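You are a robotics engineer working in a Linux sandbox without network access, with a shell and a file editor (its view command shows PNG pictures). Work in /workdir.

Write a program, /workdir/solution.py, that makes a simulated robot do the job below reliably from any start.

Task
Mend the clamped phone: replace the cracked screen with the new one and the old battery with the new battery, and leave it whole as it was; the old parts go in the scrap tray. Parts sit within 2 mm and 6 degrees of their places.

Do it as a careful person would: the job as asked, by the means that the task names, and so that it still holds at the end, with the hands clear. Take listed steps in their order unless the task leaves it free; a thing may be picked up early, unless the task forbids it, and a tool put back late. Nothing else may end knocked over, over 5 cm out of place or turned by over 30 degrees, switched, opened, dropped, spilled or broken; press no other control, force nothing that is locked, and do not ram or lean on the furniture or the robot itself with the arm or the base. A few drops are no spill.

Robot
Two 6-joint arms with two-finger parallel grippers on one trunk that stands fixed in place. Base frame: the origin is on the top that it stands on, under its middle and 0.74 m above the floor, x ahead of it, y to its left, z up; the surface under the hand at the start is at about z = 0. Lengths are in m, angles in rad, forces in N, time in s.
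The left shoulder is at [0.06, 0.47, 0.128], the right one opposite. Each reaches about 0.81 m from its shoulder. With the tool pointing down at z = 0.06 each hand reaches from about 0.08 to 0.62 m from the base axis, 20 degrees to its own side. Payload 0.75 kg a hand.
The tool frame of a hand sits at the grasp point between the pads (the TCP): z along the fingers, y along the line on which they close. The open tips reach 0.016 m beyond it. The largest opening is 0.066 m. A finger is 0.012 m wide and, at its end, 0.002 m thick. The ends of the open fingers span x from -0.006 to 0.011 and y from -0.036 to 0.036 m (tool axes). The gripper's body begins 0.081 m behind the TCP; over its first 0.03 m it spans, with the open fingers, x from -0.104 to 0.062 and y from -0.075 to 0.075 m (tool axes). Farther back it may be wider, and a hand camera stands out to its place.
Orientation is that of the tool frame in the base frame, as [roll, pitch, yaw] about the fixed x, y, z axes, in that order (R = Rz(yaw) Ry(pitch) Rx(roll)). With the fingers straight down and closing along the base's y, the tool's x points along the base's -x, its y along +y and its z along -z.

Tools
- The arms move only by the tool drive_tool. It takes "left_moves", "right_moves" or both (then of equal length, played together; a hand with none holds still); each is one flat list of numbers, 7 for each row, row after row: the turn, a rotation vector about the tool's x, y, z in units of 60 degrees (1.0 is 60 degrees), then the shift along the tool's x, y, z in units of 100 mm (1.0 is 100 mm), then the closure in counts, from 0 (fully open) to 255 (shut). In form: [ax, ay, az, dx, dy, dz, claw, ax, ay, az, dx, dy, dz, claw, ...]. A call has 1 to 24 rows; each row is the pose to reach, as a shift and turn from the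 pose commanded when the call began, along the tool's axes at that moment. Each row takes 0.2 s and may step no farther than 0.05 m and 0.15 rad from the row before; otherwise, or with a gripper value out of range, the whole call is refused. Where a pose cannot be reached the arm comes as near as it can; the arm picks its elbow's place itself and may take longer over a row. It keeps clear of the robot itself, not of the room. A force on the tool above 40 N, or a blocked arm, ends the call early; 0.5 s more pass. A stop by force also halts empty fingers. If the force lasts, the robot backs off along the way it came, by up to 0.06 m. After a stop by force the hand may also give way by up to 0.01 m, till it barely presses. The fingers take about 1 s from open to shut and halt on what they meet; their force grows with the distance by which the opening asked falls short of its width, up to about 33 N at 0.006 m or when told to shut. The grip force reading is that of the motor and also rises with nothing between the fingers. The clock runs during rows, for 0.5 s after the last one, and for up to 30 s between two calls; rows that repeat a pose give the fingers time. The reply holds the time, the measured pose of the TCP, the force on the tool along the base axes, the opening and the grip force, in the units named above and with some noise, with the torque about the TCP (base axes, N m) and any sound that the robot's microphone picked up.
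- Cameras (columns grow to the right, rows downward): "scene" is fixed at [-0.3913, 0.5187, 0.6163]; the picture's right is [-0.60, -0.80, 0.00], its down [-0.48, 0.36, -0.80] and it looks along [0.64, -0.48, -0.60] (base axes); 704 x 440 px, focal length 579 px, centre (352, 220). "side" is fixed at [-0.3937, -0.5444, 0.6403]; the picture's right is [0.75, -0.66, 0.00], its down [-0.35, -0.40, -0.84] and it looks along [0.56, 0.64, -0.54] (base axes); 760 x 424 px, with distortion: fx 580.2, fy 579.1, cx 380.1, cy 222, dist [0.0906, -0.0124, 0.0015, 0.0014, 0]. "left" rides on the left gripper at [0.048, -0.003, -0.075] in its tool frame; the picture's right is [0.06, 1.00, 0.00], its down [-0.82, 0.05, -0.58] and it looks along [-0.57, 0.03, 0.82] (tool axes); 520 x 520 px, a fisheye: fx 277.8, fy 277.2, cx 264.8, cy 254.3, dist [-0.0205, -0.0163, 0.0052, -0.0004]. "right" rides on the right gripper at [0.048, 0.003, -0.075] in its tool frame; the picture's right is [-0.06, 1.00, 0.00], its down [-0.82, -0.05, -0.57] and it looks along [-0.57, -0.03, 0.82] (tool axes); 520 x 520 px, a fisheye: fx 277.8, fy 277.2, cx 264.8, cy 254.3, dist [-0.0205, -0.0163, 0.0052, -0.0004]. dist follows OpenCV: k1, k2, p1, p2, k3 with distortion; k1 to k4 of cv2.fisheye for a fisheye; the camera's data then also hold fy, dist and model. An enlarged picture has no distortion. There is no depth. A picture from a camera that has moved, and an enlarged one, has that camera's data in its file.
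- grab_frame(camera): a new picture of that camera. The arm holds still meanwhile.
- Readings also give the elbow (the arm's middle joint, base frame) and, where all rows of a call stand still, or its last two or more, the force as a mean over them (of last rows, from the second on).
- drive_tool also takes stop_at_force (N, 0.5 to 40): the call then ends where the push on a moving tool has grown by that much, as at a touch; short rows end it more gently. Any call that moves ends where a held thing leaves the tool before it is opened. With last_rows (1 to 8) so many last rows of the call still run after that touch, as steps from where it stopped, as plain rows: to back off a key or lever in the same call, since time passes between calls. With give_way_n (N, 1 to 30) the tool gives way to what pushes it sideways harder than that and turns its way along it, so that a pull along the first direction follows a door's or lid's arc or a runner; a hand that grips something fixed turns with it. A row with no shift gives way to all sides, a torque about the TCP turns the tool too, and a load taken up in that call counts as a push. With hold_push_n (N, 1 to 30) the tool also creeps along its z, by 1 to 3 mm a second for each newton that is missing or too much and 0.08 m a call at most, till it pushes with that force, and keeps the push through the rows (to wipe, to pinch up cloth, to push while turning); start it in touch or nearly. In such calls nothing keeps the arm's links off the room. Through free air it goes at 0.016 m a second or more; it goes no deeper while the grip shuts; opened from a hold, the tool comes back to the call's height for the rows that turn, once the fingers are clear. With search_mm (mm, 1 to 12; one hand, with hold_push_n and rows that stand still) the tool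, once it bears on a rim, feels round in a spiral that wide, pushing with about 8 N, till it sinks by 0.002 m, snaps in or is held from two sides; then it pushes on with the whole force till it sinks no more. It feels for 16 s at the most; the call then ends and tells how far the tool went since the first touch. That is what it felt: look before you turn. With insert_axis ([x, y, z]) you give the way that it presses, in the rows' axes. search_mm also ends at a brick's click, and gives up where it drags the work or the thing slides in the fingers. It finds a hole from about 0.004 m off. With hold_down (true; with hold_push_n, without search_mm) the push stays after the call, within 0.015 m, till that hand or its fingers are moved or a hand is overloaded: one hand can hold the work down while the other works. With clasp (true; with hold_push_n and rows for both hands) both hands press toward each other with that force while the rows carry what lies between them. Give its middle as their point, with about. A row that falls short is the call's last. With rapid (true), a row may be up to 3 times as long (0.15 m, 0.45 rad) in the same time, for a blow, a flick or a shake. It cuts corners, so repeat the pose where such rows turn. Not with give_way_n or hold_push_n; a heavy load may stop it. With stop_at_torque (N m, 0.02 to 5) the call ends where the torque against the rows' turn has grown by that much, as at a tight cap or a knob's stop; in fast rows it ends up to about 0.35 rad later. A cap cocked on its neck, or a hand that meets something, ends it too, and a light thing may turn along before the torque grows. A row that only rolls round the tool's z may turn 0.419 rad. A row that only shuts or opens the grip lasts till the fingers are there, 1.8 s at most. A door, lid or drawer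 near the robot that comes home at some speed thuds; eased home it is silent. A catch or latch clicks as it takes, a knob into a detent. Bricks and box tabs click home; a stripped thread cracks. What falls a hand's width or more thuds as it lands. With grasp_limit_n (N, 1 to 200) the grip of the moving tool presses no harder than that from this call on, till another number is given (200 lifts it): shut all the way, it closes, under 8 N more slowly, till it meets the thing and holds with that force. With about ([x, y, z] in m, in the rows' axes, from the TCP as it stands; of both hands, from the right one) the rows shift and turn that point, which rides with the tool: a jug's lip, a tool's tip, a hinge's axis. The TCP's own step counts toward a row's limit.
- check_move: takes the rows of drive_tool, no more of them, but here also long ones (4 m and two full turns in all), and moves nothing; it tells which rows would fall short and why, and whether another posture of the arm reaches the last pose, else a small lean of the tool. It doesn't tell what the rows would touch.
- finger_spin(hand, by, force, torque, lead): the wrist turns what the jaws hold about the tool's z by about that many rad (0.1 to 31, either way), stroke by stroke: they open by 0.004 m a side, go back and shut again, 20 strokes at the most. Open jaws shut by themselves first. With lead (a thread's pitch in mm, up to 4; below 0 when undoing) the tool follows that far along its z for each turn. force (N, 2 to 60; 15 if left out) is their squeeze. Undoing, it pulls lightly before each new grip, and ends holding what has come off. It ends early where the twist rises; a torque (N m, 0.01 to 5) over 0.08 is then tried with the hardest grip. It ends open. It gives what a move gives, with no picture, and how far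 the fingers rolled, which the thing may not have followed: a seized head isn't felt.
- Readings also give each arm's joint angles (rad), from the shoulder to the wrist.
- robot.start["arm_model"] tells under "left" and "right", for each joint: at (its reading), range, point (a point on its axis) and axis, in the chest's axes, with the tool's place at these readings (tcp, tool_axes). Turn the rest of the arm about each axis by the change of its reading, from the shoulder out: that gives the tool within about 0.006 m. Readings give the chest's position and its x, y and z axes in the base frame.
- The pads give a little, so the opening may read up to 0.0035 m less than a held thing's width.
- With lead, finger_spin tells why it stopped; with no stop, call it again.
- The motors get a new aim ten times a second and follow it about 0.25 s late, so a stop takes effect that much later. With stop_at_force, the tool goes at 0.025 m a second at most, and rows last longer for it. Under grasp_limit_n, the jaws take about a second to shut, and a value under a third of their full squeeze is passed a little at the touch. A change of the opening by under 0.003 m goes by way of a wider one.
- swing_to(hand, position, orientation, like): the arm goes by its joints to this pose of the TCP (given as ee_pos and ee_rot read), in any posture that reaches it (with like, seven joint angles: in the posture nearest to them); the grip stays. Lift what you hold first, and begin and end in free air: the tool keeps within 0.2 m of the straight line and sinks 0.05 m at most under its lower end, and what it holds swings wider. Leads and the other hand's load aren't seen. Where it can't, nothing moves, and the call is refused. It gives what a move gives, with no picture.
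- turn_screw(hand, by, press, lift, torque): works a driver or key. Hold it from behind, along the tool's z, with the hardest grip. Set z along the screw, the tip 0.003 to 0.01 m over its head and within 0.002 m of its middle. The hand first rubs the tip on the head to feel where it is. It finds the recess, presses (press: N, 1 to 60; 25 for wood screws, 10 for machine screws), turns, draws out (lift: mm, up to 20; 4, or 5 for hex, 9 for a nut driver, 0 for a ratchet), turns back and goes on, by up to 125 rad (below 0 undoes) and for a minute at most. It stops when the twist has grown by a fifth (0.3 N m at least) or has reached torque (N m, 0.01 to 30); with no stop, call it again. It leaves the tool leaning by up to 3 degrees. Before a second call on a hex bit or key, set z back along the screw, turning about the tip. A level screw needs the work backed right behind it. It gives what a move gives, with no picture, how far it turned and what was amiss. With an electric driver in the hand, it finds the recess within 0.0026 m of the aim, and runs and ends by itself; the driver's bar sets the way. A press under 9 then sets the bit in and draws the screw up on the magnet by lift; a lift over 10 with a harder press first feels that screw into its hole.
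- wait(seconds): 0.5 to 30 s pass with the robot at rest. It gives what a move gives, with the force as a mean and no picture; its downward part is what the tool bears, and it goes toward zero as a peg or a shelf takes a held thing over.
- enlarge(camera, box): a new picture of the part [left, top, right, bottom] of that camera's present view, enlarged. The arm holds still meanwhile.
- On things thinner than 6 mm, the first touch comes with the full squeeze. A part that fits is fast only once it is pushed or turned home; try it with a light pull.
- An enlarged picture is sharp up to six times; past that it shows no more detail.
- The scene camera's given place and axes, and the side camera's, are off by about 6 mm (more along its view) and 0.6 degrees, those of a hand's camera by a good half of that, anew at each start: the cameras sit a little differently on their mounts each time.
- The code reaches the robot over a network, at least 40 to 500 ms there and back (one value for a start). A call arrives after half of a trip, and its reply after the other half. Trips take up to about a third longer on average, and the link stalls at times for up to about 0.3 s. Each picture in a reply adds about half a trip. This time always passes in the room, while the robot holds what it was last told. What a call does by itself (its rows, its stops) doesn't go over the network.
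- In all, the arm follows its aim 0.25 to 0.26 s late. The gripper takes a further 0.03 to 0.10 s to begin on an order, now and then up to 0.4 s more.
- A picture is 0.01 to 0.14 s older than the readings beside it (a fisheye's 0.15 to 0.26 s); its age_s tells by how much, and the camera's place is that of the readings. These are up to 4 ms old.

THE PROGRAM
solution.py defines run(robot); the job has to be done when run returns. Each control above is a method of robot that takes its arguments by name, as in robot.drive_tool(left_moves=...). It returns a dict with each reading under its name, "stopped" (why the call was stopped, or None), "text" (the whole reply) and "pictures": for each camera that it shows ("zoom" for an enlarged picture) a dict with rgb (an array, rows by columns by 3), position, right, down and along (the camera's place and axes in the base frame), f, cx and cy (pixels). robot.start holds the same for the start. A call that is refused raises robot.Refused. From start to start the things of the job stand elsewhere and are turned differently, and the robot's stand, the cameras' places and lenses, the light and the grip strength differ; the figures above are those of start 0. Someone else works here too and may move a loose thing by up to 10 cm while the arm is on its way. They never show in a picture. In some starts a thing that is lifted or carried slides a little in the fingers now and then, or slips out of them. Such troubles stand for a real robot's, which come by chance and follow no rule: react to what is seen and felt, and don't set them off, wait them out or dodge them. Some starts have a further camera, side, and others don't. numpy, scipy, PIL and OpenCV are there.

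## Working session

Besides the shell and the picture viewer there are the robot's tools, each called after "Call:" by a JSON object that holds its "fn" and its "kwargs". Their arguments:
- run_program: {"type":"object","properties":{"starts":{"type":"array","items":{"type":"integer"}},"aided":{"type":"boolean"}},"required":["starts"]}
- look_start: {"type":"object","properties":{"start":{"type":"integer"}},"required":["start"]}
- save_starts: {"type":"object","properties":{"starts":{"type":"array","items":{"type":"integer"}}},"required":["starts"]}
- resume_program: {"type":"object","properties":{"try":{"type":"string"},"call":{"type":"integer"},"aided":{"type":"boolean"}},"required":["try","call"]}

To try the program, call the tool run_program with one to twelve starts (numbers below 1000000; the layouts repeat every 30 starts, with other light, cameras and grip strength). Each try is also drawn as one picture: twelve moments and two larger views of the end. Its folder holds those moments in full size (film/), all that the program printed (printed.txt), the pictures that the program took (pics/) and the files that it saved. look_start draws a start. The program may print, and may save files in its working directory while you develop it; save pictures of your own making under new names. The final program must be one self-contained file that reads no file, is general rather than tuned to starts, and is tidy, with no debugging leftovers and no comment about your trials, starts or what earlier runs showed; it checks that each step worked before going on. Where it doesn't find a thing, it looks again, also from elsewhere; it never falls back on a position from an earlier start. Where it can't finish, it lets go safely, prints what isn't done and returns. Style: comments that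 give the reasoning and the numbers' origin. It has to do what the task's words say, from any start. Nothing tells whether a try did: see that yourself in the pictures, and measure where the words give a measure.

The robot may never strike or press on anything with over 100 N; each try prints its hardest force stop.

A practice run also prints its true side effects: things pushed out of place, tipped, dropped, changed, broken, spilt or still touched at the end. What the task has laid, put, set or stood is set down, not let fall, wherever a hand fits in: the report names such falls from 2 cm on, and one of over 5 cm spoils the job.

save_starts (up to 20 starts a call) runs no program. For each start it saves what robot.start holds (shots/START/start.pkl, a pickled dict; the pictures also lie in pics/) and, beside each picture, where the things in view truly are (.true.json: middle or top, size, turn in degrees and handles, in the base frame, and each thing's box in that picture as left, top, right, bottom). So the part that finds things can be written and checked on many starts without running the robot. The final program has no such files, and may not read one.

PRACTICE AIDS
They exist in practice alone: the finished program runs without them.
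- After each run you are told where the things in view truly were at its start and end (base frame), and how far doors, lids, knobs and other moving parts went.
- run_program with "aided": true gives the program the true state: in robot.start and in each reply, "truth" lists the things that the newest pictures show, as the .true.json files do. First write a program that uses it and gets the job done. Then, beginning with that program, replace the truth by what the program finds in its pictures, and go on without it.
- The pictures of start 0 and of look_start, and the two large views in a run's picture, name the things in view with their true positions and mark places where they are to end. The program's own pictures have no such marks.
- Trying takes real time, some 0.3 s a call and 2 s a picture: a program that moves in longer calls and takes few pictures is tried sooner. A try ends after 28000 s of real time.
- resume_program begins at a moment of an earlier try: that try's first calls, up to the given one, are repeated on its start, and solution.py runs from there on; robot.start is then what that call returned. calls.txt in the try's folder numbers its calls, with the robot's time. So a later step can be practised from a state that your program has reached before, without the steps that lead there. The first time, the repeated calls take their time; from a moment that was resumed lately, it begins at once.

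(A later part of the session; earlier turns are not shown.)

```bash
cd /workdir; cat src/1_geometry.py src/2_shapes.py
```

```text
"""Mend the clamped phone.

The cracked screen goes to the scrap tray, the coil plate and the connector bracket are parked on the
bench, the old battery goes to the tray, and then the new battery, the bracket, the coil
and the new screen go in, in the leaflet's order; the last three are pressed till they click.

The arms' readings are off by millimetres and degrees, but they are true over short moves. So each
hand steers by its own camera: it sees the fingers, the part and the clamp in the same picture, and
only the last small step is made on the readings.

Lengths are in mm and angles in rad, except where they go to or come from the robot.
Poses are 4 x 4 matrices.
"""
from copy import copy
from itertools import cycle, islice, product, takewhile

import cv2
import numpy as np
from scipy.optimize import linprog
from scipy.spatial.transform import Rotation

UP = np.array([0.0, 0.0, 1.0])


class Trouble(Exception):
    """A step did not work; the text says what was seen or felt."""


def score_of(find):
    return find[1]


def cost_of(option):
    return option[0]


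# ---------------------------------------------------------------------------------------- geometry

def turn(vector):
    return Rotation.from_rotvec(vector).as_matrix()


def turn_vector(rotation):
    return Rotation.from_matrix(rotation).as_rotvec()


def rotation_from(axes):
    """The exact rotation nearest to three rounded axes."""
    return Rotation.from_matrix(np.transpose(axes)).as_matrix()


def pose_of(place=(0, 0, 0), rotation=np.eye(3)):
    pose = np.eye(4)
    pose[:3, :3], pose[:3, 3] = rotation, place
    return pose


def inverse(pose):
    return pose_of(-pose[:3, :3].T @ pose[:3, 3], pose[:3, :3].T)


def carry(pose, points):
    """Points given in the pose's frame, in the frame that the pose itself is given in."""
    return np.asarray(points, float) @ pose[:3, :3].T + pose[:3, 3]


def nudged(pose, change):
    """The pose after a shift (first three) and a turn (last three) in its own axes."""
    return pose @ pose_of(change[:3], turn(change[3:]))


def raised(pose, height):
    return pose_of(height * UP) @ pose


def at_height(pose, height):
    return raised(pose, height - pose[2, 3])


def offset(pose, reference):
    """Shift and turn from the reference to the pose, in the reference's axes."""
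    between = inverse(reference) @ pose
    return np.r_[between[:3, 3], turn_vector(between[:3, :3])]


def heading(pose):
    return np.arctan2(pose[1, 0], pose[0, 0])


def tilt(pose):
    return np.arccos(min(1.0, abs(pose[2, 2])))


def half_turned(pose):
    return pose @ np.diag([-1.0, -1.0, 1.0, 1.0])


def facing(pose, reference):
    """The pose or its half turn, whichever faces more like the reference."""
    return pose if pose[:3, 0] @ reference[:3, 0] >= 0 else half_turned(pose)


def apart(pose, other):
    """The distance over the bench."""
    return np.linalg.norm((pose - other)[:2, 3])


def level(pose):
    return pose_of(pose[:3, 3], turn(heading(pose) * UP))


def pointing_down(yaw):
    """The tool's axes with the fingers straight down and the camera's side toward this yaw."""
    return turn(yaw * UP) @ np.diag([1.0, -1.0, -1.0])


def grid(half, cell):
    """Points of the xy plane, a cell apart, out to half in x and y; the rows go along y."""
    x, y = (np.arange(-round(h / cell), round(h / cell) + 1) * cell for h in half)
    return np.stack(np.meshgrid(x, y, [0.0]), axis=-1)[:, :, 0]


def unit(vectors):
    return vectors / (np.linalg.norm(vectors, axis=-1, keepdims=True) + 1e-12)


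# ------------------------------------------------------------------------------------------ shapes
# A thing is known by its edges. An edge's tone is the way the colour (red, green, blue) changes from
# the shape to its surround; only the sign is relied on, since light and colour cast differ. A fourth
# figure tells how much a change of any other kind counts.

DARK = np.array([1, 1, 1, 0]) / 3
LIGHT = -DARK
ORANGE = np.array([-0.7, 0, 0.7, 0])
BLUE = -ORANGE
GREEN = np.array([0.5, -1, 0.5, 0])
RED = np.array([-0.4, 0.9, 0, 0])  # weighted so that a shadow within the red counts for nothing
SHINY = np.array([0, 0, 0, 0.6])  # bare metal is darker or lighter than its surround by what it mirrors
GREY = DARK + SHINY / 2  # darker than the bench, but lighter than the black battery


class Slab:
    """An upright box with rounded corners; without a tone it only hides what is behind it.

    sides names the edges that show well: x and y the low ones, X and Y the high ones. With solid,
    a wall that faces the camera has the top's colour, so the edge that is seen is its foot.
    A telling slab sets its thing apart from others of the same outline.
    """

    def __init__(self, x, y, z, tone=None, corner=0.0, sides="xXyY", gap=2.5, solid=False,
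                 bevel=0.0, telling=False):
        self.low, self.high = np.transpose([x, y, z]).astype(float)
        self.tone, self.solid, self.bevel, self.telling = tone, solid, bevel, telling
        points, normals = [], []
        margin = max(corner, 0.8)
        for side in sides:
            axis, end = "xy".index(side.lower()), int(side.isupper())
            first, last = (y, x)[axis][0] + margin, (y, x)[axis][1] - margin
            if last - first > 0.2:
                for along in np.linspace(first, last, max(4, round((last - first) / gap))):
                    points.append((x[end], along) if axis == 0 else (along, y[end]))
                    normals.append(np.eye(2)[axis] * (2 * end - 1))
        if corner > 1:
            count = 4 * max(2, round(corner * np.pi / 2 / gap))
            for angle in (np.arange(count) + 0.5) * 2 * np.pi / count:
                out = np.array([np.cos(angle), np.sin(angle)])
                points.append(np.where(out > 0, self.high[:2] - corner, self.low[:2] + corner) + corner * out)
                normals.append(out)
        self.points = np.c_[points, np.full(len(points), self.high[2])]
        self.normals = np.c_[normals, np.zeros(len(points))]

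    def outline(self, eye):
        """Points on the outline as seen from the eye, and the outline's direction at each."""
        points = self.points - self.bevel * (self.normals + UP)
        if self.solid:
            facing = np.sum((eye - points) * self.normals, axis=1) > 0
            points[facing, 2] = self.low[2] + self.bevel
        along = np.cross(UP, self.normals)
        return points + self.bevel * unit(np.cross(along, eye - points)), along

    def spans(self, points):
        """Which points are right above or below the box, or in it."""
        return np.all((self.low[:2] < points[:, :2]) & (points[:, :2] < self.high[:2]), axis=1)

    def depths(self, eye, points, margin):
        """How far behind each point its line of sight meets the box, grown sideways by the margin."""
        rays = points - eye + 1e-9
        grown = np.array([margin, margin, 0])
        one, other = (self.low - grown - eye) / rays, (self.high + grown - eye) / rays
        enter, leave = np.minimum(one, other).max(axis=1), np.maximum(one, other).min(axis=1)
        return np.where(enter < leave, (enter - 1) * np.linalg.norm(rays, axis=1), np.inf)

    def hides(self, eye, points):
        return self.depths(eye, points, 0.6) < -0.7

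    def crowds(self, eye, points, margin):
        """Which points are seen so close to the box's outline that the two edges blur into one."""
        return np.isfinite(self.depths(eye, points, margin)) & np.isinf(self.depths(eye, points, -margin))


class Stroke:
    """A straight edge; as the camera sees it, its shape lies to the left of the way it runs."""

    telling = False

    def __init__(self, start, end, shares):
        self.tone = DARK
        self.points = start + shares[:, None] * (end - start)
        self.along = np.tile(unit(end - start), (len(shares), 1))

    def outline(self, eye):
        return self.points, self.along

    def hides(self, eye, points):
        return np.zeros(len(points), bool)


def disk(x, radius, tone, gap):
    return Slab((x - radius, x + radius), (-radius, radius), (0, 0), tone, radius, gap=gap, telling=True)


class Thing:
    """A rigid thing: its shapes, half of its width and length, and where it is believed to be.

    top is the usual height of its frame above the bench when it lies about, and solids are the slabs
    that it is made of. A lost thing has to be searched for; its pose only tells where it was last.
    """

    def __init__(self, name, shapes, half=(0, 0), top=0.0, symmetric=False, solids=None):
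        self.name, self.shapes, self.half, self.top, self.symmetric = name, shapes, np.array(half), top, symmetric
        self.solids = solids or shapes
        self.pose, self.lost, self.fixed = None, True, False

    def corners(self, margin=0.0):
        """Where the corners of the top are, moved outward by the margin."""
        return carry(self.pose, [(x, y, 0) for x in (-1, 1) for y in (-1, 1)] * np.r_[self.half + margin, 0])

    def starts(self, view, guess, others):
        """The poses to fit from, for an outline that was found as if it lay level."""
        return [guess]

    def may_be_at(self, view, pose, others):
        """Whether a pose that fits the edges makes sense otherwise too."""
        return True


class Grasp:
    """A way to take a part: the tip frame in the part's frame, level with its top, and the width between the pads.

    A square grasp closes across the part's width with the fingers normal to it, as it takes to lay the
    part in. Other grasps only serve to move it; they may meet one side higher than the other, by rise.
    """

    def __init__(self, pose, width, square, rise=0.0):
        self.pose, self.width, self.square, self.rise = pose, width, square, rise
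        self.opening = min(FULL_OPENING, width + 6)  # the phone's rim leaves no room for more

    def is_like(self, other):
        return apart(self.pose, other.pose) < 10 and abs(self.width - other.width) < 3


class Part(Thing):
    """A flat part. Its frame is at the middle of its top.

    seat is that frame's place in the clamp's frame, and hover how far above it the part is clear of
    its guides. bite is how far the fingertips reach down its sides: as far as they can without catching
    what is under it, since a shallow grip squeezes the part out. leeway is how far from its middle it
    may be held and still be laid in.
    An old part has the outline of its new twin. They differ by a badge, a patch of colour on the new
    one: its tone, half of its width and length, and the places along y where it may be. At least a
    fifth of the part's face is darker than shade (1 is white), whatever it mirrors.
    """

    def __init__(self, name, shapes, half, thickness, bite, seat, hover, leeway=0, clicks=True, symmetric=False,
                 badge=None, new=False, shade=1.0):
        super().__init__(name, shapes, half, thickness + 4, symmetric, shapes[:1])
        self.thickness, self.bite, self.seat, self.hover, self.clicks = thickness, bite, pose_of(seat), hover, clicks
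        self.leeway, self.badge, self.new, self.shade = leeway, badge, new, shade
        self.underside = grid(self.half - 2, 1.5).reshape(-1, 3) - thickness * UP
        self.failed = []  # the grasps that have not worked where it now lies

    def square_grasps(self):
        return [Grasp(pose_of((0, along, 0), pointing_down(yaw)), 2 * self.half[0], True)
                for along in range(-self.leeway, self.leeway + 1, 6) for yaw in (np.pi / 2, -np.pi / 2)]

    def upright_grasps(self):
        """Grasps with the fingers straight down: across the part's width and, if that is short, its length.

        Across a slope of over 20 degrees the closing fingers would turn the part on its back.
        """
        grasps = []
        for axis in (0, 1):
            across, run, normal = self.pose[:3, axis], self.pose[:3, 1 - axis], self.pose[:3, 2]
            if 2 * self.half[axis] > FULL_OPENING - 5 or abs(across[2]) > np.sin(np.radians(20)):
                continue
            closing = unit(np.cross(UP, run))
            width = 2 * self.half[axis] * abs(across @ closing) + self.thickness * abs(normal @ closing)
            rise = 2 * self.half[axis] * abs(across[2])
            middle = self.pose[:3, 3] - self.thickness / 2 * (normal @ closing) * closing - rise / 2 * UP
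            for share, way in product(np.linspace(-1, 1, 9), (1, -1)):
                place = middle + share * (self.half[1 - axis] - 6) * run
                tip = pose_of(place, pointing_down(np.arctan2(way * run[1], way * run[0])))
                grasps.append(Grasp(inverse(self.pose) @ tip, width, False, rise + 6 * abs(run[2])))
        return grasps

    def grasps(self):
        return self.square_grasps() + ([] if self.fixed else self.upright_grasps())

    def free_depth(self, grasp, others):
        """How far the open fingers can get down the part's sides before they meet something else."""
        if self.fixed:
            return self.bite
        under_fingers, under_part = (points[:, 2] - ground(others, points) for points in (
            carry(self.pose @ grasp.pose, finger_points(grasp.opening)), carry(self.pose, self.underside)))
        # Where a good share of the part seems sunk into its ground, its height is seen too low by that much.
        return min(self.bite, under_fingers.min() - min(0, np.percentile(under_part, 20)))

    def way_out(self, others):
        """The least shift over the bench that lets the part rise freely; it may lie tucked under the phone."""
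        points = carry(self.pose, grid(self.half + 2, 1.5).reshape(-1, 3))
        for reach, angle in product(range(0, 24, 3), np.arange(8) * np.pi / 4):
            shift = turn(angle * UP) @ (reach, 0, 0)
            if self.fixed or np.all(ground(others, points + shift) < points[:, 2] + 5):
                return shift
        return np.zeros(3)

    def best_shove(self, others):
        """The shortest push along the part after which it can be gripped: the shut tips' first pose, and the shift."""
        moved = copy(self)
        for reach, way in product((15, 30, 45, 60), (1, -1)):
            shift = way * reach * unit(self.pose[:3, 1] * (1, 1, 0))
            rear = carry(self.pose, (0, way * min((way * shape.points[:, 1]).min() for shape in self.shapes), 0))
            start = at_height(pose_of(rear - 8 * unit(shift), pointing_down(heading(self.pose))), 0)
            swept = np.vstack([carry(start, finger_points(0)) + share * shift for share in np.linspace(0, 1, 7)])
            floor = (ground(others, swept) - swept[:, 2]).max()
            moved.pose = pose_of(shift) @ self.pose
            if floor < rear[2] - 2.5 and any(moved.free_depth(grasp, others) > FIRM_DEPTH for grasp in moved.grasps()):
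                return raised(start, floor), shift
        return None, None

    def resting(self, pose, others):
        """The pose that the part settles to from this place and heading: the lowest over what is under it."""
        flat = at_height(level(pose), 0)
        plane = np.c_[np.ones(len(self.underside)), self.underside[:, :2]]
        heights = ground(others, carry(flat, self.underside))
        middle, by_x, by_y = linprog([1, 0, 0], -plane, -heights, bounds=(None, None)).x
        return flat @ pose_of(middle * UP, turn(np.arctan([by_y, -by_x, 0]))) @ pose_of(self.thickness * UP)

    def starts(self, view, guess, others):
        eye, pose = view.pose[:3, 3], guess
        for _ in range(2):  # at another height the same outline is elsewhere on the line of sight
            pose = self.resting(pose, others)
            pose[:3, 3] = eye + (guess[:3, 3] - eye) * (pose[2, 3] - eye[2]) / (guess[2, 3] - eye[2])
        return [guess, pose] if tilt(pose) > 0.05 else [guess]

    def may_be_at(self, view, pose, others):
        points = carry(pose, self.underside)
        heights = ground(others, points)
        if np.mean((heights > 0) & (heights > points[:, 2] + 7)) > 0.03:  # it would be inside something
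            return False
        if np.percentile(view.plan(pose, self.half - 2, 2)[0].mean(axis=2), 20) > self.shade:
            return False
        if self.badge is None:
            return True
        tone, half, places = self.badge
        tint = max(np.median(view.plan(pose @ pose_of((0, y, 0)), half, 1)[0] @ -tone[:3]) for y in places)
        return (tint > 0.07) == self.new  # it is 0.13 or more on the new parts and 0.01 at most on the old


def ground(things, points):
    """How high the things stand at each point's place; the bench is at 0."""
    heights = np.zeros(len(points))
    for thing in things:
        local = carry(inverse(thing.pose), points)
        for solid in thing.solids:
            heights = np.maximum(heights, solid.spans(local) * (points[:, 2] - local[:, 2] + solid.high[2]))
    return heights


# The things' measures were taken from enlarged pictures, fitted over many views to about 0.1 mm.
# In every frame x runs across the phone, y toward its circuit board and z up.

def clamp_shapes():
    """The clamp and the phone's body; the frame is on the bench under the phone's middle."""
    return [
        Slab((-39.9, 39.9), (-98, 98), (0, 6), DARK, gap=4, solid=True, bevel=1),  # foot plate
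        Slab((-19.85, 19.85), (67.2, 78.8), (6, 22.7), ORANGE, 0.5, "xXY", 1.5, bevel=0.6, telling=True),  # jaws
        Slab((-19.85, 19.85), (-78.8, -67.2), (6, 22.7), ORANGE, 0.5, "xXy", 1.5, bevel=0.6, telling=True),
        Slab((-8, 8), (-95, -84), (6, 23)),  # the clamp's knob
        Slab((-30, 30), (-66, 66), (6, 21)),  # the body and its rim
        Slab((28.5, 30), (-66, 66), (21, 23)), Slab((-30, -28.5), (-66, 66), (21, 23)),
        Slab((-30, 30), (64.5, 66), (21, 26)), Slab((-30, 30), (-66, -64.5), (21, 26)),
    ]


def inside_shapes():
    """What is fixed inside the phone."""
    return [
        Slab((23.05, 26.4), (-49, 27), (21.1, 21.1), ORANGE, sides="xX", gap=3),  # flat cable
        Slab((-26.4, 26.4), (28, 64), (21.1, 22.7), DARK, sides="y", solid=True),  # circuit board
        Slab((-23.8, -8.1), (47.1, 60.8), (22.7, 24.2), LIGHT, gap=1.5),  # its shield
        Slab((-26.5, 26.5), (-64, -50.8), (21.1, 23.6), DARK, sides="Y", solid=True),  # speaker box
        Slab((-4.3, 4.3), (-64, -55.2), (24.8, 24.8), LIGHT, sides="xXY", gap=1),  # charging port
    ]


def screen(name, new):
    """The new screen has a green sticker at the end that goes over the circuit board."""
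    shapes = [Slab((-29.8, 29.8), (-66, 66), (-5.5, 0), DARK, 6.7, gap=3, solid=True, bevel=0.3)]
    if new:
        shapes.append(Slab((-8, 8), (53, 62), (0, 0), GREEN, gap=1.5, telling=True))
    return Part(name, shapes, (29.8, 66), 5.2, 4.2, (0, 0, 29.2), 5.5, leeway=54, symmetric=not new,
                badge=(GREEN, (6, 3), (-57.5, 57.5)), new=new, shade=0.15)


def battery(name, new):
    """The new battery is blue and the old one black; the tab goes toward the circuit board."""
    cell = Slab((-17, 17), (-36, 36), (-4, 0), BLUE if new else DARK, 2.3, gap=2, bevel=0.2)
    tab = Slab((-4.45, 4.45), (36, 48.9), (-0.8, -0.3), ORANGE, sides="xXY", gap=1.2, telling=True)
    return Part(name, [cell, tab], (17, 36), 4, 4.0, (0, -11, 25.0), 3.3, leeway=0 if new else 24, clicks=False,
                badge=(BLUE, (14, 32), (0,)), new=new)


def coil():
    plate = Slab((-21.3, 21.3), (-27, 27), (-4, 0), GREY, 0.8, gap=2)
    winding = [disk(0, 17.85, ORANGE, 2.5), disk(0, 6.45, BLUE, 2)]
    return Part("coil plate", [plate, *winding], (21.3, 27), 4, 4.0, (0, -11, 26.9), 2, symmetric=True)


def bracket():
    plate = Slab((-14.8, 14.8), (-6.85, 6.85), (-4, 0), SHINY, gap=1.5)
    holes = [disk(x, 1.25, DARK, 0.6) for x in (-11, 11)]
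    return Part("bracket", [plate, *holes], (14.8, 6.85), 4, 4.0, (0, 35, 26.7), 2, symmetric=True)


def tray():
    """The frame is at the middle of the rim, which is 20 mm above the floor."""
    walls = [Slab(x, y, (-24, 0)) for x, y in (((-75, -70), (-90, 90)), ((70, 75), (-90, 90)),
                                               ((-75, 75), (-90, -85)), ((-75, 75), (85, 90)))]
    return Thing("scrap tray", [Slab((-75, 75), (-90, 90), (-20, 0), RED, 12, gap=5)], (75, 90), 24, True,
                 [Slab((-70, 70), (-85, 85), (-24, -20)), *walls])


# The tip frame has the tool's axes and lies midway between the ends of the fingertips.
TCP_TO_TIP = pose_of((4.3, 0, 16))
FULL_OPENING = 66.0
FIRM_DEPTH = 2.8  # tips that reach less far down a part's sides may squeeze it out
# A finger's outline as the hand's camera sees it, in the tip frame with y from the pad's face:
# the near root, the two corners of the tip and the far root.
FINGER = np.array([(12.91, 20.66, -42), (5.18, -0.07, 0.04), (-5.1, -0.26, -0.43), (-21.59, 4.44, -45)])
# The ends of the gripper's rail, its camera and its rear mount, from the robot's description.
GRIPPER_BODY = np.array([(x, y * side, -97) for x, y in ((58, 12), (35, 75), (-28, 75), (-108, 22)) for side in (1, -1)])


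def finger_points(opening):
    """Points all round the open fingers, with 1 mm to spare; from its 2 x 10 mm end a finger widens as FINGER does."""
    return np.array([(x, side * (opening / 2 + y), -h) for h in np.arange(0, 27, 1.5) for side in (1, -1)
                     for x in (6.2 + 0.18 * h, 0, -6.1 - 0.37 * h) for y in (-1, 1, 3 + 0.45 * h)])


def finger_corners(opening, side):
    return (FINGER + (0, opening / 2, 0)) * (1, side, 1)


def fingers(opening):
    strokes = []
    for side in (1, -1):
        corners = finger_corners(opening, side)
        for k, (first, last, count) in enumerate(((0, 0.93, 14), (0.2, 0.8, 8), (0.04, 1, 16))):
            shares = np.linspace(first, last, count)
            start, end = corners[k], corners[k + 1]
            strokes.append(Stroke(start, end, shares) if side > 0 else Stroke(end, start, 1 - shares))
    return Thing("fingers", strokes)
```

```bash
cd /workdir; cat src/3_vision.py
```

```text
# ------------------------------------------------------------------------------------------ vision

def camera_pose(picture):
    """The camera's pose as the arm's readings give it."""
    axes = [picture["right"], picture["down"], picture["along"]]
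    return pose_of(1000 * np.array(picture["position"]), rotation_from(axes))


class View:
    """A picture from a hand's camera, whole (a fisheye) or enlarged, and that camera's pose."""

    def __init__(self, picture, pose):
        self.pose = pose
        self.fisheye = picture["dist"] if picture.get("model") == "fisheye" else None
        self.focal = np.array([picture["f"], picture.get("fy", picture["f"])])
        # The given centre counts from a pixel's corner; these shifts make both kinds of picture agree.
        self.centre = np.array([picture["cx"], picture["cy"]]) - (0.3 if self.fisheye is None else 0.65)
        rgb = picture["rgb"].astype(np.float32) / 255
        self.soft = cv2.GaussianBlur(rgb, (0, 0), 0.8)
        self.light = rgb ** 2.2
        self.clear = np.zeros(rgb.shape[:2], np.uint8)
        self.clear[4:-4, 4:-4] = 1
        if self.fisheye is not None:
            rows, columns = np.indices(self.clear.shape)
            self.clear[np.hypot(columns - self.centre[0], rows - self.centre[1]) > 282] = 0  # the lens's rim

    def project(self, points):
        local = carry(inverse(self.pose), points)
        if self.fisheye is None:
            return local[..., :2] / np.maximum(local[..., 2:], 1.0) * self.focal + self.centre
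        angle = np.arctan2(np.linalg.norm(local[..., :2], axis=-1), local[..., 2])
        radius = angle * np.polyval([*self.fisheye[::-1], 1], angle ** 2)
        return unit(local[..., :2]) * radius[..., None] * self.focal + self.centre

    def shows(self, pixels):
        rows, columns = self.clear.shape
        pixels = np.clip(pixels, 0, (columns - 1, rows - 1)).astype(int)
        return self.clear[pixels[..., 1], pixels[..., 0]] > 0

    def blank_fingers(self, tip, opening):
        """Rule out the fingers and all of the gripper beyond them."""
        covered = np.zeros_like(self.clear)
        for side in (1, -1):
            near, first, second, far = finger_corners(opening, side)
            ring = [first, second, far + 0.6 * (far - second), far + (10, 40 * side, -30),
                    near + 0.7 * (near - first), first]
            edge = np.concatenate([np.linspace(a, b, 12) for a, b in zip(ring, ring[1:])])
            cv2.fillPoly(covered, [np.clip(self.project(carry(tip, edge)), -3000, 3000).astype(np.int32)], 1)
        rim = 2 * int(self.focal[0] / 70) + 1  # 4 fisheye pixels
        self.clear[cv2.dilate(covered, np.ones((rim, rim), np.uint8)) > 0] = 0

    def plan(self, pose, half, cell):
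        """The pose's xy plane as seen from straight above (rows along y), and where it is in sight."""
        pixels = self.project(carry(pose, grid(half, cell)))
        return sample(self.soft, pixels), self.shows(pixels)


def sample(image, pixels):
    flat = pixels.astype(np.float32).reshape(len(pixels), -1, 2)
    values = cv2.remap(image, flat, None, cv2.INTER_LINEAR, borderMode=cv2.BORDER_REPLICATE)
    return values.reshape(*pixels.shape[:-1], -1)


def toned(steps, tones):
    """How well colour steps agree with the edges' tones; never below 0, as glare can reverse a true edge."""
    return np.maximum(np.sum(steps * tones[..., :3], axis=-1), np.linalg.norm(steps, axis=-1) * tones[..., 3])


class Edges:
    """The points of a thing's edges that a view should show, if the thing is at the given pose."""

    def __init__(self, view, thing, pose, covers):
        self.view = view
        eye = carry(inverse(pose), view.pose[:3, 3])
        found = []
        for number, shape in enumerate(thing.shapes):
            if shape.tone is not None:
                points, along = shape.outline(eye)
                seen = view.shows(view.project(carry(pose, points)))
                for other in thing.shapes:
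                    if other is not shape:
                        seen &= ~other.hides(eye, points)
                found.append((points, along, np.tile(shape.tone, (len(seen), 1)), np.full(len(seen), number), seen))
        points, *found, seen = map(np.concatenate, zip(*found))
        for cover in covers:
            if apart(cover.pose, pose) < np.linalg.norm(cover.half) + np.linalg.norm(thing.half) + 30:
                into = inverse(cover.pose) @ pose
                line = carry(into, eye), carry(into, points)
                seen &= ~cover.solids[0].crowds(*line, 4 * np.linalg.norm(line[0]) / view.focal[0])  # 4 pixels
                for solid in cover.solids:
                    seen &= ~solid.hides(*line)
        self.points, along, self.tones, self.owners = (values[seen] for values in (points, *found))
        self.pixels = view.project(carry(pose, self.points))
        self.along = unit(view.project(carry(pose, self.points + 0.1 * along)) - self.pixels)
        self.across = self.along[:, ::-1] * (-1, 1)
        self.found, self.strength = self.pixels, np.zeros(len(self.points))

    def seek(self, reach):
        """Find the picture's own edge within reach pixels across each point."""
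        if not len(self.points):
            return self
        steps = np.arange(-reach - 3, reach + 3.1, 0.5)
        strips = (self.pixels[:, None, None] + steps[:, None, None] * self.across[:, None, None]
                  + np.array([-2, 0, 2])[:, None] * self.along[:, None, None])
        colour = sample(self.view.soft, strips).mean(axis=2)
        change, steps = colour[:, 4:] - colour[:, :-4], steps[2:-2]
        fit = toned(change, self.tones[:, None])
        peak = (fit >= np.roll(fit, 1, axis=1)) & (fit > np.roll(fit, -1, axis=1)) & (abs(steps) <= reach)
        best = np.argmax(peak * np.sqrt(fit) * np.exp(-0.5 * (steps / reach) ** 2), axis=1)
        chosen = np.arange(len(best)), best
        # Grain makes steps of about 0.008; one of 0.04 is surely an edge.
        self.strength = peak[chosen] * np.clip((fit[chosen] - 0.008) / 0.03, 0, 1)
        # The lens blurs light, not grey values, so the edge is the centroid of the slope in linear light.
        light = sample(self.view.light, strips).mean(axis=2)
        slope = np.maximum(np.sum((light[:, 3:-1] - light[:, 1:-3]) * change[chosen][:, None], axis=2), 0)
        place = steps[best]
        for _ in range(3):
            weight = slope ** 2 * np.exp(-0.5 * ((steps - place[:, None]) / 1.3) ** 2)
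            place = (weight @ steps + 1e-15 * place) / (weight.sum(axis=1) + 1e-15)
        self.found = self.pixels + place[:, None] * self.across
        return self

    def misses(self, pose):
        return np.sum((self.view.project(carry(pose, self.points)) - self.found) * self.across, axis=1)


def fit(views, thing, pose, expected, spread, reaches, covers=()):
    """Refine the pose till the thing's edges lie on those of the pictures.

    spread (shift and turn, or all six of their parts) says how far it is likely to be from the expected
    pose; that settles what the pictures leave open. Edges that disagree with the rest lose their weight.
    """
    stiffness = np.repeat(spread, 6 // len(spread)) ** -2.0
    probes = np.diag([0.01] * 3 + [1e-4] * 3)
    for reach in reaches:
        edges = [Edges(view, thing, pose, covers).seek(reach) for view in views]
        strength = np.concatenate([e.strength for e in edges])
        for round_ in range(1, 5):
            misses, *moved = (np.concatenate([e.misses(p) for e in edges])
                              for p in [pose] + [nudged(pose, probe) for probe in probes])
            slopes = (np.transpose(moved) - misses[:, None]) / probes.diagonal()
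            weight = strength / (1 + (misses / max(0.5, reach / 2 / round_)) ** 2) ** 2
            pose = nudged(pose, -np.linalg.solve(slopes.T @ (slopes * weight[:, None]) + np.diag(stiffness),
                                                 slopes.T @ (weight * misses) + stiffness * offset(pose, expected)))
    return pose


def agreement(views, thing, pose, covers=()):
    """The share of the thing's edges that the pictures bear out.

    For a thing that may have moved, and so be mistaken, it is little more than that of a telling shape.
    """
    edges = [Edges(view, thing, pose, covers).seek(2) for view in views]
    good = np.concatenate([(abs(e.misses(pose)) < 1.2) & (e.strength > 0.2) for e in edges])
    owners = np.concatenate([e.owners for e in edges])
    if len(good) < 25:
        return 0.0
    shares = [good[owners == k].mean() + 0.2 for k, shape in enumerate(thing.shapes)
              if shape.telling and not thing.fixed and np.sum(owners == k) >= 8]
    return min([good.mean()] + shares)


def slide(view, thing, pose, span, covers=()):
    """Shift the pose in its own plane, by up to span, to where the edges agree best."""
    edges = Edges(view, thing, pose, covers)
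    if len(edges.points) < 10:
        return pose
    soft = cv2.GaussianBlur(view.soft, (0, 0), 1.6)
    steps = np.linspace(-span, span, 25)
    shifts = np.stack(np.meshgrid(steps, steps, [0.0]), axis=-1).reshape(-1, 3)
    pixels = view.project(carry(pose, edges.points + shifts[:, None]))
    change = sample(soft, pixels + 1.5 * edges.across) - sample(soft, pixels - 1.5 * edges.across)
    score = np.mean(np.tanh(toned(change, edges.tones) / 0.06) * view.shows(pixels), axis=1)
    return pose @ pose_of(shifts[np.argmax(score)])


def follow(views, thing, expected, spread, covers=()):
    """The thing's pose near the expected one, and its agreement. The first view is the fisheye's.

    A fit can lock on to a neighbouring edge. So it looks no farther than the spread calls for, and
    a wide one starts both as expected and from the best shift.
    """
    if max(spread) < 1:
        pose = fit(views, thing, expected, expected, spread, (4, 3, 2), covers)
        return pose, agreement(views, thing, pose, covers)
    results = []
    for pose in (expected, slide(views[0], thing, expected, 3 * max(spread), covers)):
        pose = fit(views[:1], thing, pose, expected, spread, (7, 5, 3, 2), covers)
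        if len(views) > 1:
            pose = fit(views, thing, pose, expected, spread, (6, 4, 3, 2), covers)
        results.append((pose, agreement(views, thing, pose, covers)))
    return max(results, key=score_of)


def edge_votes(view, place, cells, cell, tone):
    """For 24 directions, how much each cell of a level square looks like an edge that faces that way."""
    plan, seen = view.plan(pose_of(place), [cells * cell] * 2, cell)
    plan = cv2.GaussianBlur(plan, (0, 0), 1.1)
    by_x, by_y = cv2.Sobel(plan, -1, 1, 0, scale=0.35), cv2.Sobel(plan, -1, 0, 1, scale=0.35)
    seen = cv2.erode(seen.astype(np.uint8), np.ones((3, 3), np.uint8))
    return [np.tanh(toned(by_x * np.cos(a) + by_y * np.sin(a), tone) / 0.05).astype(np.float32) * seen
            for a in np.arange(24) * np.pi / 12]


def outline_scores(view, thing, place, radius):
    """Try the thing's top outlines, lying level, at every spot and yaw within radius of the place.

    Gives each spot's best score and yaw, and the distance between spots.
    """
    cell = np.clip(max(thing.half) / 22, 0.8, 4.5)
    shapes = [shape for shape in thing.shapes if shape.tone is not None]
    extent = max(np.linalg.norm(shape.points[:, :2], axis=1).max() for shape in shapes)
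    inner, border = round(radius / cell), int(extent / cell) + 1
    votes = [edge_votes(view, place + shape.high[2] * UP, inner + border, cell, shape.tone) for shape in shapes]
    size = 2 * inner + 1
    best, best_yaw = np.full((size, size), -np.inf), np.zeros((size, size))
    for yaw in np.arange(0, np.pi if thing.symmetric else 2 * np.pi, 1.5 * cell / extent):
        score = np.zeros((size, size), np.float32)
        for shape, maps in zip(shapes, votes):
            stride = max(1, len(shape.points) // 30)
            points = np.round(shape.points[::stride] @ turn(yaw * UP).T / cell).astype(int) + border
            facing = np.arctan2(shape.normals[::stride, 1], shape.normals[::stride, 0]) + yaw
            for (x, y, _), k in zip(points, np.round(facing * 12 / np.pi).astype(int) % 24):
                score += maps[k][y:y + size, x:x + size] / len(points)
        best_yaw[score > best] = yaw
        best = np.maximum(best, score)
    return best, best_yaw, cell


def search(view, thing, place, radius, covers=()):
    """The thing's likeliest pose within radius of the place in this view, and its agreement."""
    scores, yaws, cell = outline_scores(view, thing, place, radius)
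    best = None, 0.0
    for _ in range(16):
        row, column = np.unravel_index(np.argmax(scores), scores.shape)
        scores[max(0, row - 7):row + 8, max(0, column - 7):column + 8] = -np.inf
        spot = (np.array([column, row]) - len(scores) // 2) * cell
        for start in thing.starts(view, pose_of(place + np.r_[spot, 0], turn(yaws[row, column] * UP)), covers):
            pose = fit([view], thing, start, start, (8.0, 0.06), (7, 5, 4, 3, 2), covers)
            score = agreement([view], thing, pose, covers)
            if 0.3 < score < 0.95:  # a side may have caught on a shadow; a wider pass frees it
                again = fit([view], thing, pose, start, (8.0, 0.06), (10, 8, 6, 4, 3, 2), covers)
                pose, score = max((pose, score), (again, agreement([view], thing, again, covers)), key=score_of)
            # The leaflet's pictures of the parts fit only at a wrong height or slant, and a thing that
            # is mostly out of sight can't be told from others.
            if (score > best[1] and abs(pose[2, 3] - place[2]) < 30 and tilt(pose) < tilt(start) + 0.3
                    and in_sight(view, thing, pose) > 0.45 and thing.may_be_at(view, pose, covers)):
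                best = pose, score
        if best[1] > 0.9 or np.isinf(scores).all():
            break
    return best


def search_jointly(views, thing, place, radius, heights, covers):
    """The pose that several views from different sides bear out best, and its mean agreement.

    Among clutter one view alone may favour a chance outline, and it tells little of a thing's tilt.
    """
    best = None, 0.0
    for view, height in product(views, heights):
        guess, _ = search(view, thing, np.r_[place, height], radius, covers)
        if guess is not None:
            pose = fit(views, thing, guess, guess, (8.0, 0.2), (10, 7, 5, 4, 3, 2), covers)
            # Each view's own pose may be off by a mm or two.
            score = np.mean([agreement([each], thing, fit([each], thing, pose, pose, (2, 0.015), (5, 4, 3, 2), covers), covers)
                             for each in views])
            if score > best[1] and thing.may_be_at(view, pose, covers):
                best = pose, score
        if best[1] > 0.85:
            break
    return best


def in_sight(view, thing, pose):
    """The share that is in the picture of the least visible of the thing's outline and telling shapes."""
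    shapes = [shape for k, shape in enumerate(thing.shapes) if shape.telling or k == 0]
    return min(view.shows(view.project(carry(pose, shape.points))).mean() for shape in shapes)
```

```bash
cd /workdir; cat src/4_hand.py
```

```text
# -------------------------------------------------------------------------------------------- arms
# The joints are waist, shoulder, elbow, forearm, wrist and roll. Each is a spring toward its command:
# it sags under the arm's weight, and stops short by its friction on whichever side it comes from.
# The figures were measured by moving each joint to and fro with the tool pointing down.

TURNING = [0, 1, 3, 4, 5, 6]  # their places among the seven readings
STIFFNESS = np.array([43, 265, 227, 10.4, 37, 10.4])  # N m / rad
SAG = np.array([[0, 4.3, -9, 0.7, -0.9, 0.4], [0, -52, 0, 0, 0, 0]]) / 1000  # rad, and rad per m of reach
FRICTION = np.array([[4.0, -3.6, 6.4, 2.0, 1.4, 4.0], [0, 33, 0, 0, 0, 0]]) / 1000
LEAST_STEP = np.array([0.8, 0.5, 0.7, 2.0, 1.0, 3.0]) / 1000  # about 0.3 mm at the tips; finer ones only scatter
STILL = np.zeros(6, int)
EASY_REACH = 565  # pointing down at the bench, the arm is stretched straight at 590 mm from its shoulder
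OUTWARD = pointing_down(np.pi)  # the camera looks away from the robot


class Chain:
    """An arm's links, from the robot's own model of them, ending in the tip frame."""

    def __init__(self, start, side):
        model = {key: np.array(value, float) for key, value in start["arm_model"][side].items()}
        chest = pose_of(1000 * np.array(start["chest position"]), rotation_from(start["chest axes"]))
        self.zero, self.limits = model["at"][TURNING], model["range"][TURNING]
        self.points = carry(chest, 1000 * model["point"][TURNING])
        self.axes = unit(model["axis"][TURNING] @ chest[:3, :3].T)
        self.tip = chest @ pose_of(1000 * model["tcp"], rotation_from(model["tool_axes"])) @ TCP_TO_TIP

    def forward(self, joints):
        """The tip's pose, and its shift and turn per rad of each joint."""
        pose, axes, points = np.eye(4), [], []
        for axis, point, rotation in zip(self.axes, self.points, turn(self.axes * (joints - self.zero)[:, None])):
            axes.append(pose[:3, :3] @ axis)
            points.append(carry(pose, point))
            pose = pose @ pose_of(point - rotation @ point, rotation)
        pose = pose @ self.tip
        return pose, np.vstack([np.cross(axes, pose[:3, 3] - points).T, np.transpose(axes)])

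    def backward(self, pose, joints):
        """The joint angles, near the given ones, that put the tip at the pose."""
        for _ in range(40):
            now, slopes = self.forward(joints)
            step = np.linalg.solve(slopes, np.r_[(pose - now)[:3, 3], turn_vector(pose[:3, :3] @ now[:3, :3].T)])
            if abs(step).max() < 1e-6:
                return joints + step
            joints = joints + step * min(1, 0.3 / abs(step).max())
        raise Trouble("a place is out of the arm's reach")


class Ear:
    """Listens to the phone's catches, which snap as they take and pop as they let go."""

    snapped = False

    def hear(self, reply):
        heard = str(reply.get("heard", ""))
        self.snapped = (self.snapped or "snap" in heard or "click" in heard) and "pop" not in heard


class Hand:
    """An arm with its gripper and camera. Poses are those of the tip frame, as they truly are."""

    def __init__(self, robot, side, ear):
        self.robot, self.side, self.ear = robot, side, ear
        self.chain = Chain(robot.start, side)
        self.errors = np.zeros(6)  # the true joint angles minus those read
        self.shortfall = np.zeros((3, 6))  # what each joint needs beyond FRICTION, by its way (0, 1, -1)
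        self.claw = 0
        # What the fingers hold, by which grasp, its pose in the tip frame, and where the tip was when they took it.
        self.part, self.grasp, self.hold, self.taken_at = None, None, None, None
        self.corrected_at = None
        self.read(robot.start)
        self.command = self.joints
        self.mount = inverse(self.tip) @ camera_pose(robot.start["pictures"][side])

    def read(self, reply):
        tcp = pose_of(1000 * np.array(reply[self.side + "_ee_pos"]),
                      Rotation.from_euler("xyz", reply[self.side + "_ee_rot"]).as_matrix())
        # The tool's pose is given more finely than the joint angles, so they are worked out from it.
        self.joints = self.chain.backward(tcp @ TCP_TO_TIP, np.array(reply[self.side + "_joint angles"])[TURNING])
        self.opening = 1000 * reply[self.side + "_opening"]
        self.ear.hear(reply)
        return reply

    def check_hold(self):
        if self.part and self.opening < self.grasp.width - 6:
            part, self.part = self.part, None
            part.pose, part.lost = self.tip @ self.hold, True
            raise Trouble(f"the {part.name} has left the fingers")

    @property
    def tip(self):
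        return self.chain.forward(self.joints + self.errors)[0]

    def reach(self, places):
        """How far over the bench the places are from the shoulder."""
        return np.linalg.norm(np.asarray(places)[..., :2] - self.chain.points[0, :2], axis=-1)

    def room(self, pose):
        """How far the gripper at this pose stays from the robot's mast (33 mm in radius) and the arm's turret (60)."""
        body = carry(pose, GRIPPER_BODY)[:, :2]
        return min(np.linalg.norm(body, axis=1).min() - 33, self.reach(body).min() - 60)

    def viewpoint(self, place, aside=0.0):
        """The pose for a look from this place: within easy reach, clear of the robot, swung aside by the waist."""
        shoulder = self.chain.points[0] * (1, 1, 0)
        reach = min(self.reach(place), EASY_REACH - 0.3 * place[2])
        out = turn(aside / reach * UP) @ unit((place - shoulder) * (1, 1, 0))
        poses = [pose_of(shoulder + reach * out + (ahead, 0, place[2]), OUTWARD) for ahead in range(200, -1, -10)]
        return list(takewhile(lambda pose: self.room(pose) > 40, poses))[-1]

    def joints_for(self, pose):
        """The readings that the arm will give at this pose."""
        joints = self.chain.backward(pose, self.joints + self.errors) - self.errors
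        joints[5] = (joints[5] + np.pi) % (2 * np.pi) - np.pi
        if np.any(joints < self.chain.limits[:, 0] + 0.02) or np.any(joints > self.chain.limits[:, 1] - 0.02):
            raise Trouble("a place is beyond the range of the arm's joints")
        return joints

    def command_for(self, joints, way):
        """The command that brings each joint to rest at its angle when it moves the given way."""
        reach = np.array([1, abs(self.chain.forward(joints)[1][2, 1]) / 1000])
        return joints + reach @ SAG + way * (reach @ FRICTION) + self.shortfall[way, range(6)]

    def tcp_at(self, joints):
        return self.chain.forward(joints)[0] @ inverse(TCP_TO_TIP)

    def swing(self, command):
        """Give the joints this command outright."""
        tcp = self.tcp_at(command)
        self.read(self.robot.swing_to(
            hand=self.side, position=(tcp[:3, 3] / 1000).tolist(), like=np.insert(command, 2, 0).tolist(),
            orientation=Rotation.from_matrix(tcp[:3, :3]).as_euler("xyz").tolist()))
        self.command = command

    def drive(self, commands, stride=45):
        """Go through these commands in rows of at most stride mm and 0.13 rad."""
        rows = [self.command]
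        for command in commands:
            change = offset(self.tcp_at(command), self.tcp_at(rows[-1]))
            count = int(max(np.linalg.norm(change[:3]) / stride, np.linalg.norm(change[3:]) / 0.13)) + 1
            rows.extend(np.linspace(rows[-1], command, count + 1)[1:])
        for first in range(1, len(rows), 24):
            moves = []
            for row in rows[first:first + 24]:
                change = offset(self.tcp_at(row), self.tcp_at(rows[first - 1]))
                moves += [*(change[3:] * 3 / np.pi).tolist(), *(change[:3] / 100).tolist(), self.claw]
            reply = self.read(self.robot.drive_tool(**{self.side + "_moves": moves}))
            self.command = rows[first:first + 24][-1]
            if reply["stopped"]:
                self.relax()  # meanwhile the fingers close if they are empty
            self.check_hold()
            if reply["stopped"]:
                raise Trouble(reply["stopped"])

    def arrive(self, commands, joints):
        """Drive, give the joints time to follow, and then slacken their springs, or they would creep on."""
        self.drive(commands + 3 * commands[-1:] + [self.command_for(joints, STILL)])

    def relax(self):
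        """Stay here without pushing on anything."""
        self.swing(self.command_for(self.joints, STILL))

    def step(self, goal):
        """A short move to the goal. Gives the way each joint went and by how much it fell short."""
        wanted = self.joints_for(goal)
        way = way_of(wanted - self.joints)
        self.arrive([self.command_for(np.where(way, wanted, self.joints), way)], wanted)
        return way, wanted - self.joints

    def is_at(self, goal, half, tolerance):
        """Whether a rectangle around the tip is within tolerance of the goal: across, along and up."""
        along, across, up, roll, pitch, yaw = abs(offset(self.tip, goal))
        misses = across + yaw * half[1], along + yaw * half[0], up + roll * half[0] + pitch * half[1]
        return np.all(np.array(misses) <= tolerance)

    def settle(self, goal, half, tolerance):
        """Step through free air till the goal is met; a step lands within about 0.5 mm."""
        for _ in range(10):
            if self.is_at(goal, half, tolerance):
                return
            way, short = self.step(goal)
            self.shortfall[way, range(6)] += 0.15 * abs(way) * np.clip(short, -0.006, 0.006)
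            self.shortfall = np.clip(self.shortfall, -0.005, 0.005)  # any more is an obstacle, not friction

    def touch_down(self, goal, half, tolerance):
        """Step to a goal where something may be met; the arm is so soft that 1 mm too deep is 1 N."""
        for _ in range(3):
            self.step(goal)
            if self.is_at(goal, half, tolerance):
                return

    def yaw_to(self, goal):
        """The turn about the vertical to the goal, the way round that the waist and roll joints allow."""
        return self.chain.forward(self.joints)[1][5, [0, 5]] @ (self.joints_for(goal) - self.joints)[[0, 5]]

    def glide(self, goal, stride=22):
        """Move along a straight line, stride mm a row."""
        start, yaw = self.tip, self.yaw_to(goal)
        lean = turn_vector(turn(-yaw * UP) @ goal[:3, :3] @ start[:3, :3].T)
        shift = (goal - start)[:3, 3]
        count = int(max(np.linalg.norm(shift) / stride, (abs(yaw) + np.linalg.norm(lean)) / 0.1)) + 1
        joints, commands = self.joints, []
        for share in np.arange(1, count + 1) / count:
            pose = pose_of(start[:3, 3] + share * shift, turn(share * yaw * UP) @ turn(share * lean) @ start[:3, :3])
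            before, joints = joints, self.chain.backward(pose, joints + self.errors) - self.errors
            commands.append(self.command_for(joints, way_of(count * (joints - before))))
        self.arrive(commands, joints)

    def push(self, force):
        """Bear straight down with this force (N).

        A command straight below the tool would also push sideways, as the joints differ in stiffness;
        so each joint's spring is wound up by just the torque that the force needs of it.
        """
        torque = -force * self.chain.forward(self.joints)[1][2] / 1000
        way = np.sign(torque).astype(int) * (0, 1, 1, 0, 0, 0)
        self.drive(3 * [self.command_for(self.joints, way) + torque / STIFFNESS], stride=4)

    def open_to(self, width):
        self.claw = int(round(255 * max(0, 1 - width / FULL_OPENING)))
        self.drive([self.command] * 2)

    def snap(self):
        """A picture from the arm at rest; it is older than the readings, and at times the joints creep on."""
        for _ in range(5):
            before = self.tip
            self.read(self.robot.wait(seconds=0.5))
            self.check_hold()
            if np.linalg.norm((self.tip - before)[:3, 3]) < 0.2:
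                break
        return self.robot.grab_frame(camera=self.side)["pictures"][self.side]

    def look(self, focus=None):
        """A whole view and, where that shows more, an enlarged one of the points in focus."""
        whole = self.snap()
        views = [View(whole, self.tip @ self.mount)]
        if focus is not None:
            pixels = views[0].project(focus)
            box = np.clip(np.r_[pixels.min(axis=0), pixels.max(axis=0)], 0, len(whole["rgb"]) - 1).astype(int)
            if 30 < min(box[2:] - box[:2]) and max(box[2:] - box[:2]) < 330:
                zoom = self.robot.enlarge(camera=self.side, box=box.tolist())["pictures"]["zoom"]
                views.append(View(zoom, views[0].pose @ inverse(camera_pose(whole)) @ camera_pose(zoom)))
        for view in views:
            view.blank_fingers(self.tip, self.opening)
        return views

    def find_fingers(self):
        """Find how the camera sits to the open fingers, which is off by a few mm from what is given."""
        view, shape = View(self.snap(), self.tip @ self.mount), fingers(FULL_OPENING)
        starts = [slide(view, shape, self.tip @ pose_of(depth * UP), 10) for depth in (-5, 0, 5)]
        poses = [fit([view], shape, start, start, (4, 0.005), (12, 8, 6, 4, 3, 2)) for start in starts]
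        scores = [agreement([view], shape, pose) for pose in poses]
        if max(scores) > 0.88:
            self.mount = inverse(poses[np.argmax(scores)]) @ view.pose
        return max(scores) > 0.88

    def correct(self, change, views):
        """Take in that the hand, with its views, is truly at change times its believed pose."""
        self.errors = self.chain.backward(change @ self.tip, self.joints + self.errors) - self.joints
        self.corrected_at = self.joints
        for view in views:
            view.pose = change @ view.pose

    def doubt(self):
        """How far off the tip may be, in shift and turn: little while the arm stands as it did when corrected."""
        if self.corrected_at is not None and abs(self.joints - self.corrected_at).max() < 0.2:
            return 0.5, 0.005
        return 2, 0.015


def way_of(change):
    return np.where(abs(change) > LEAST_STEP, np.sign(change), 0).astype(int)
```

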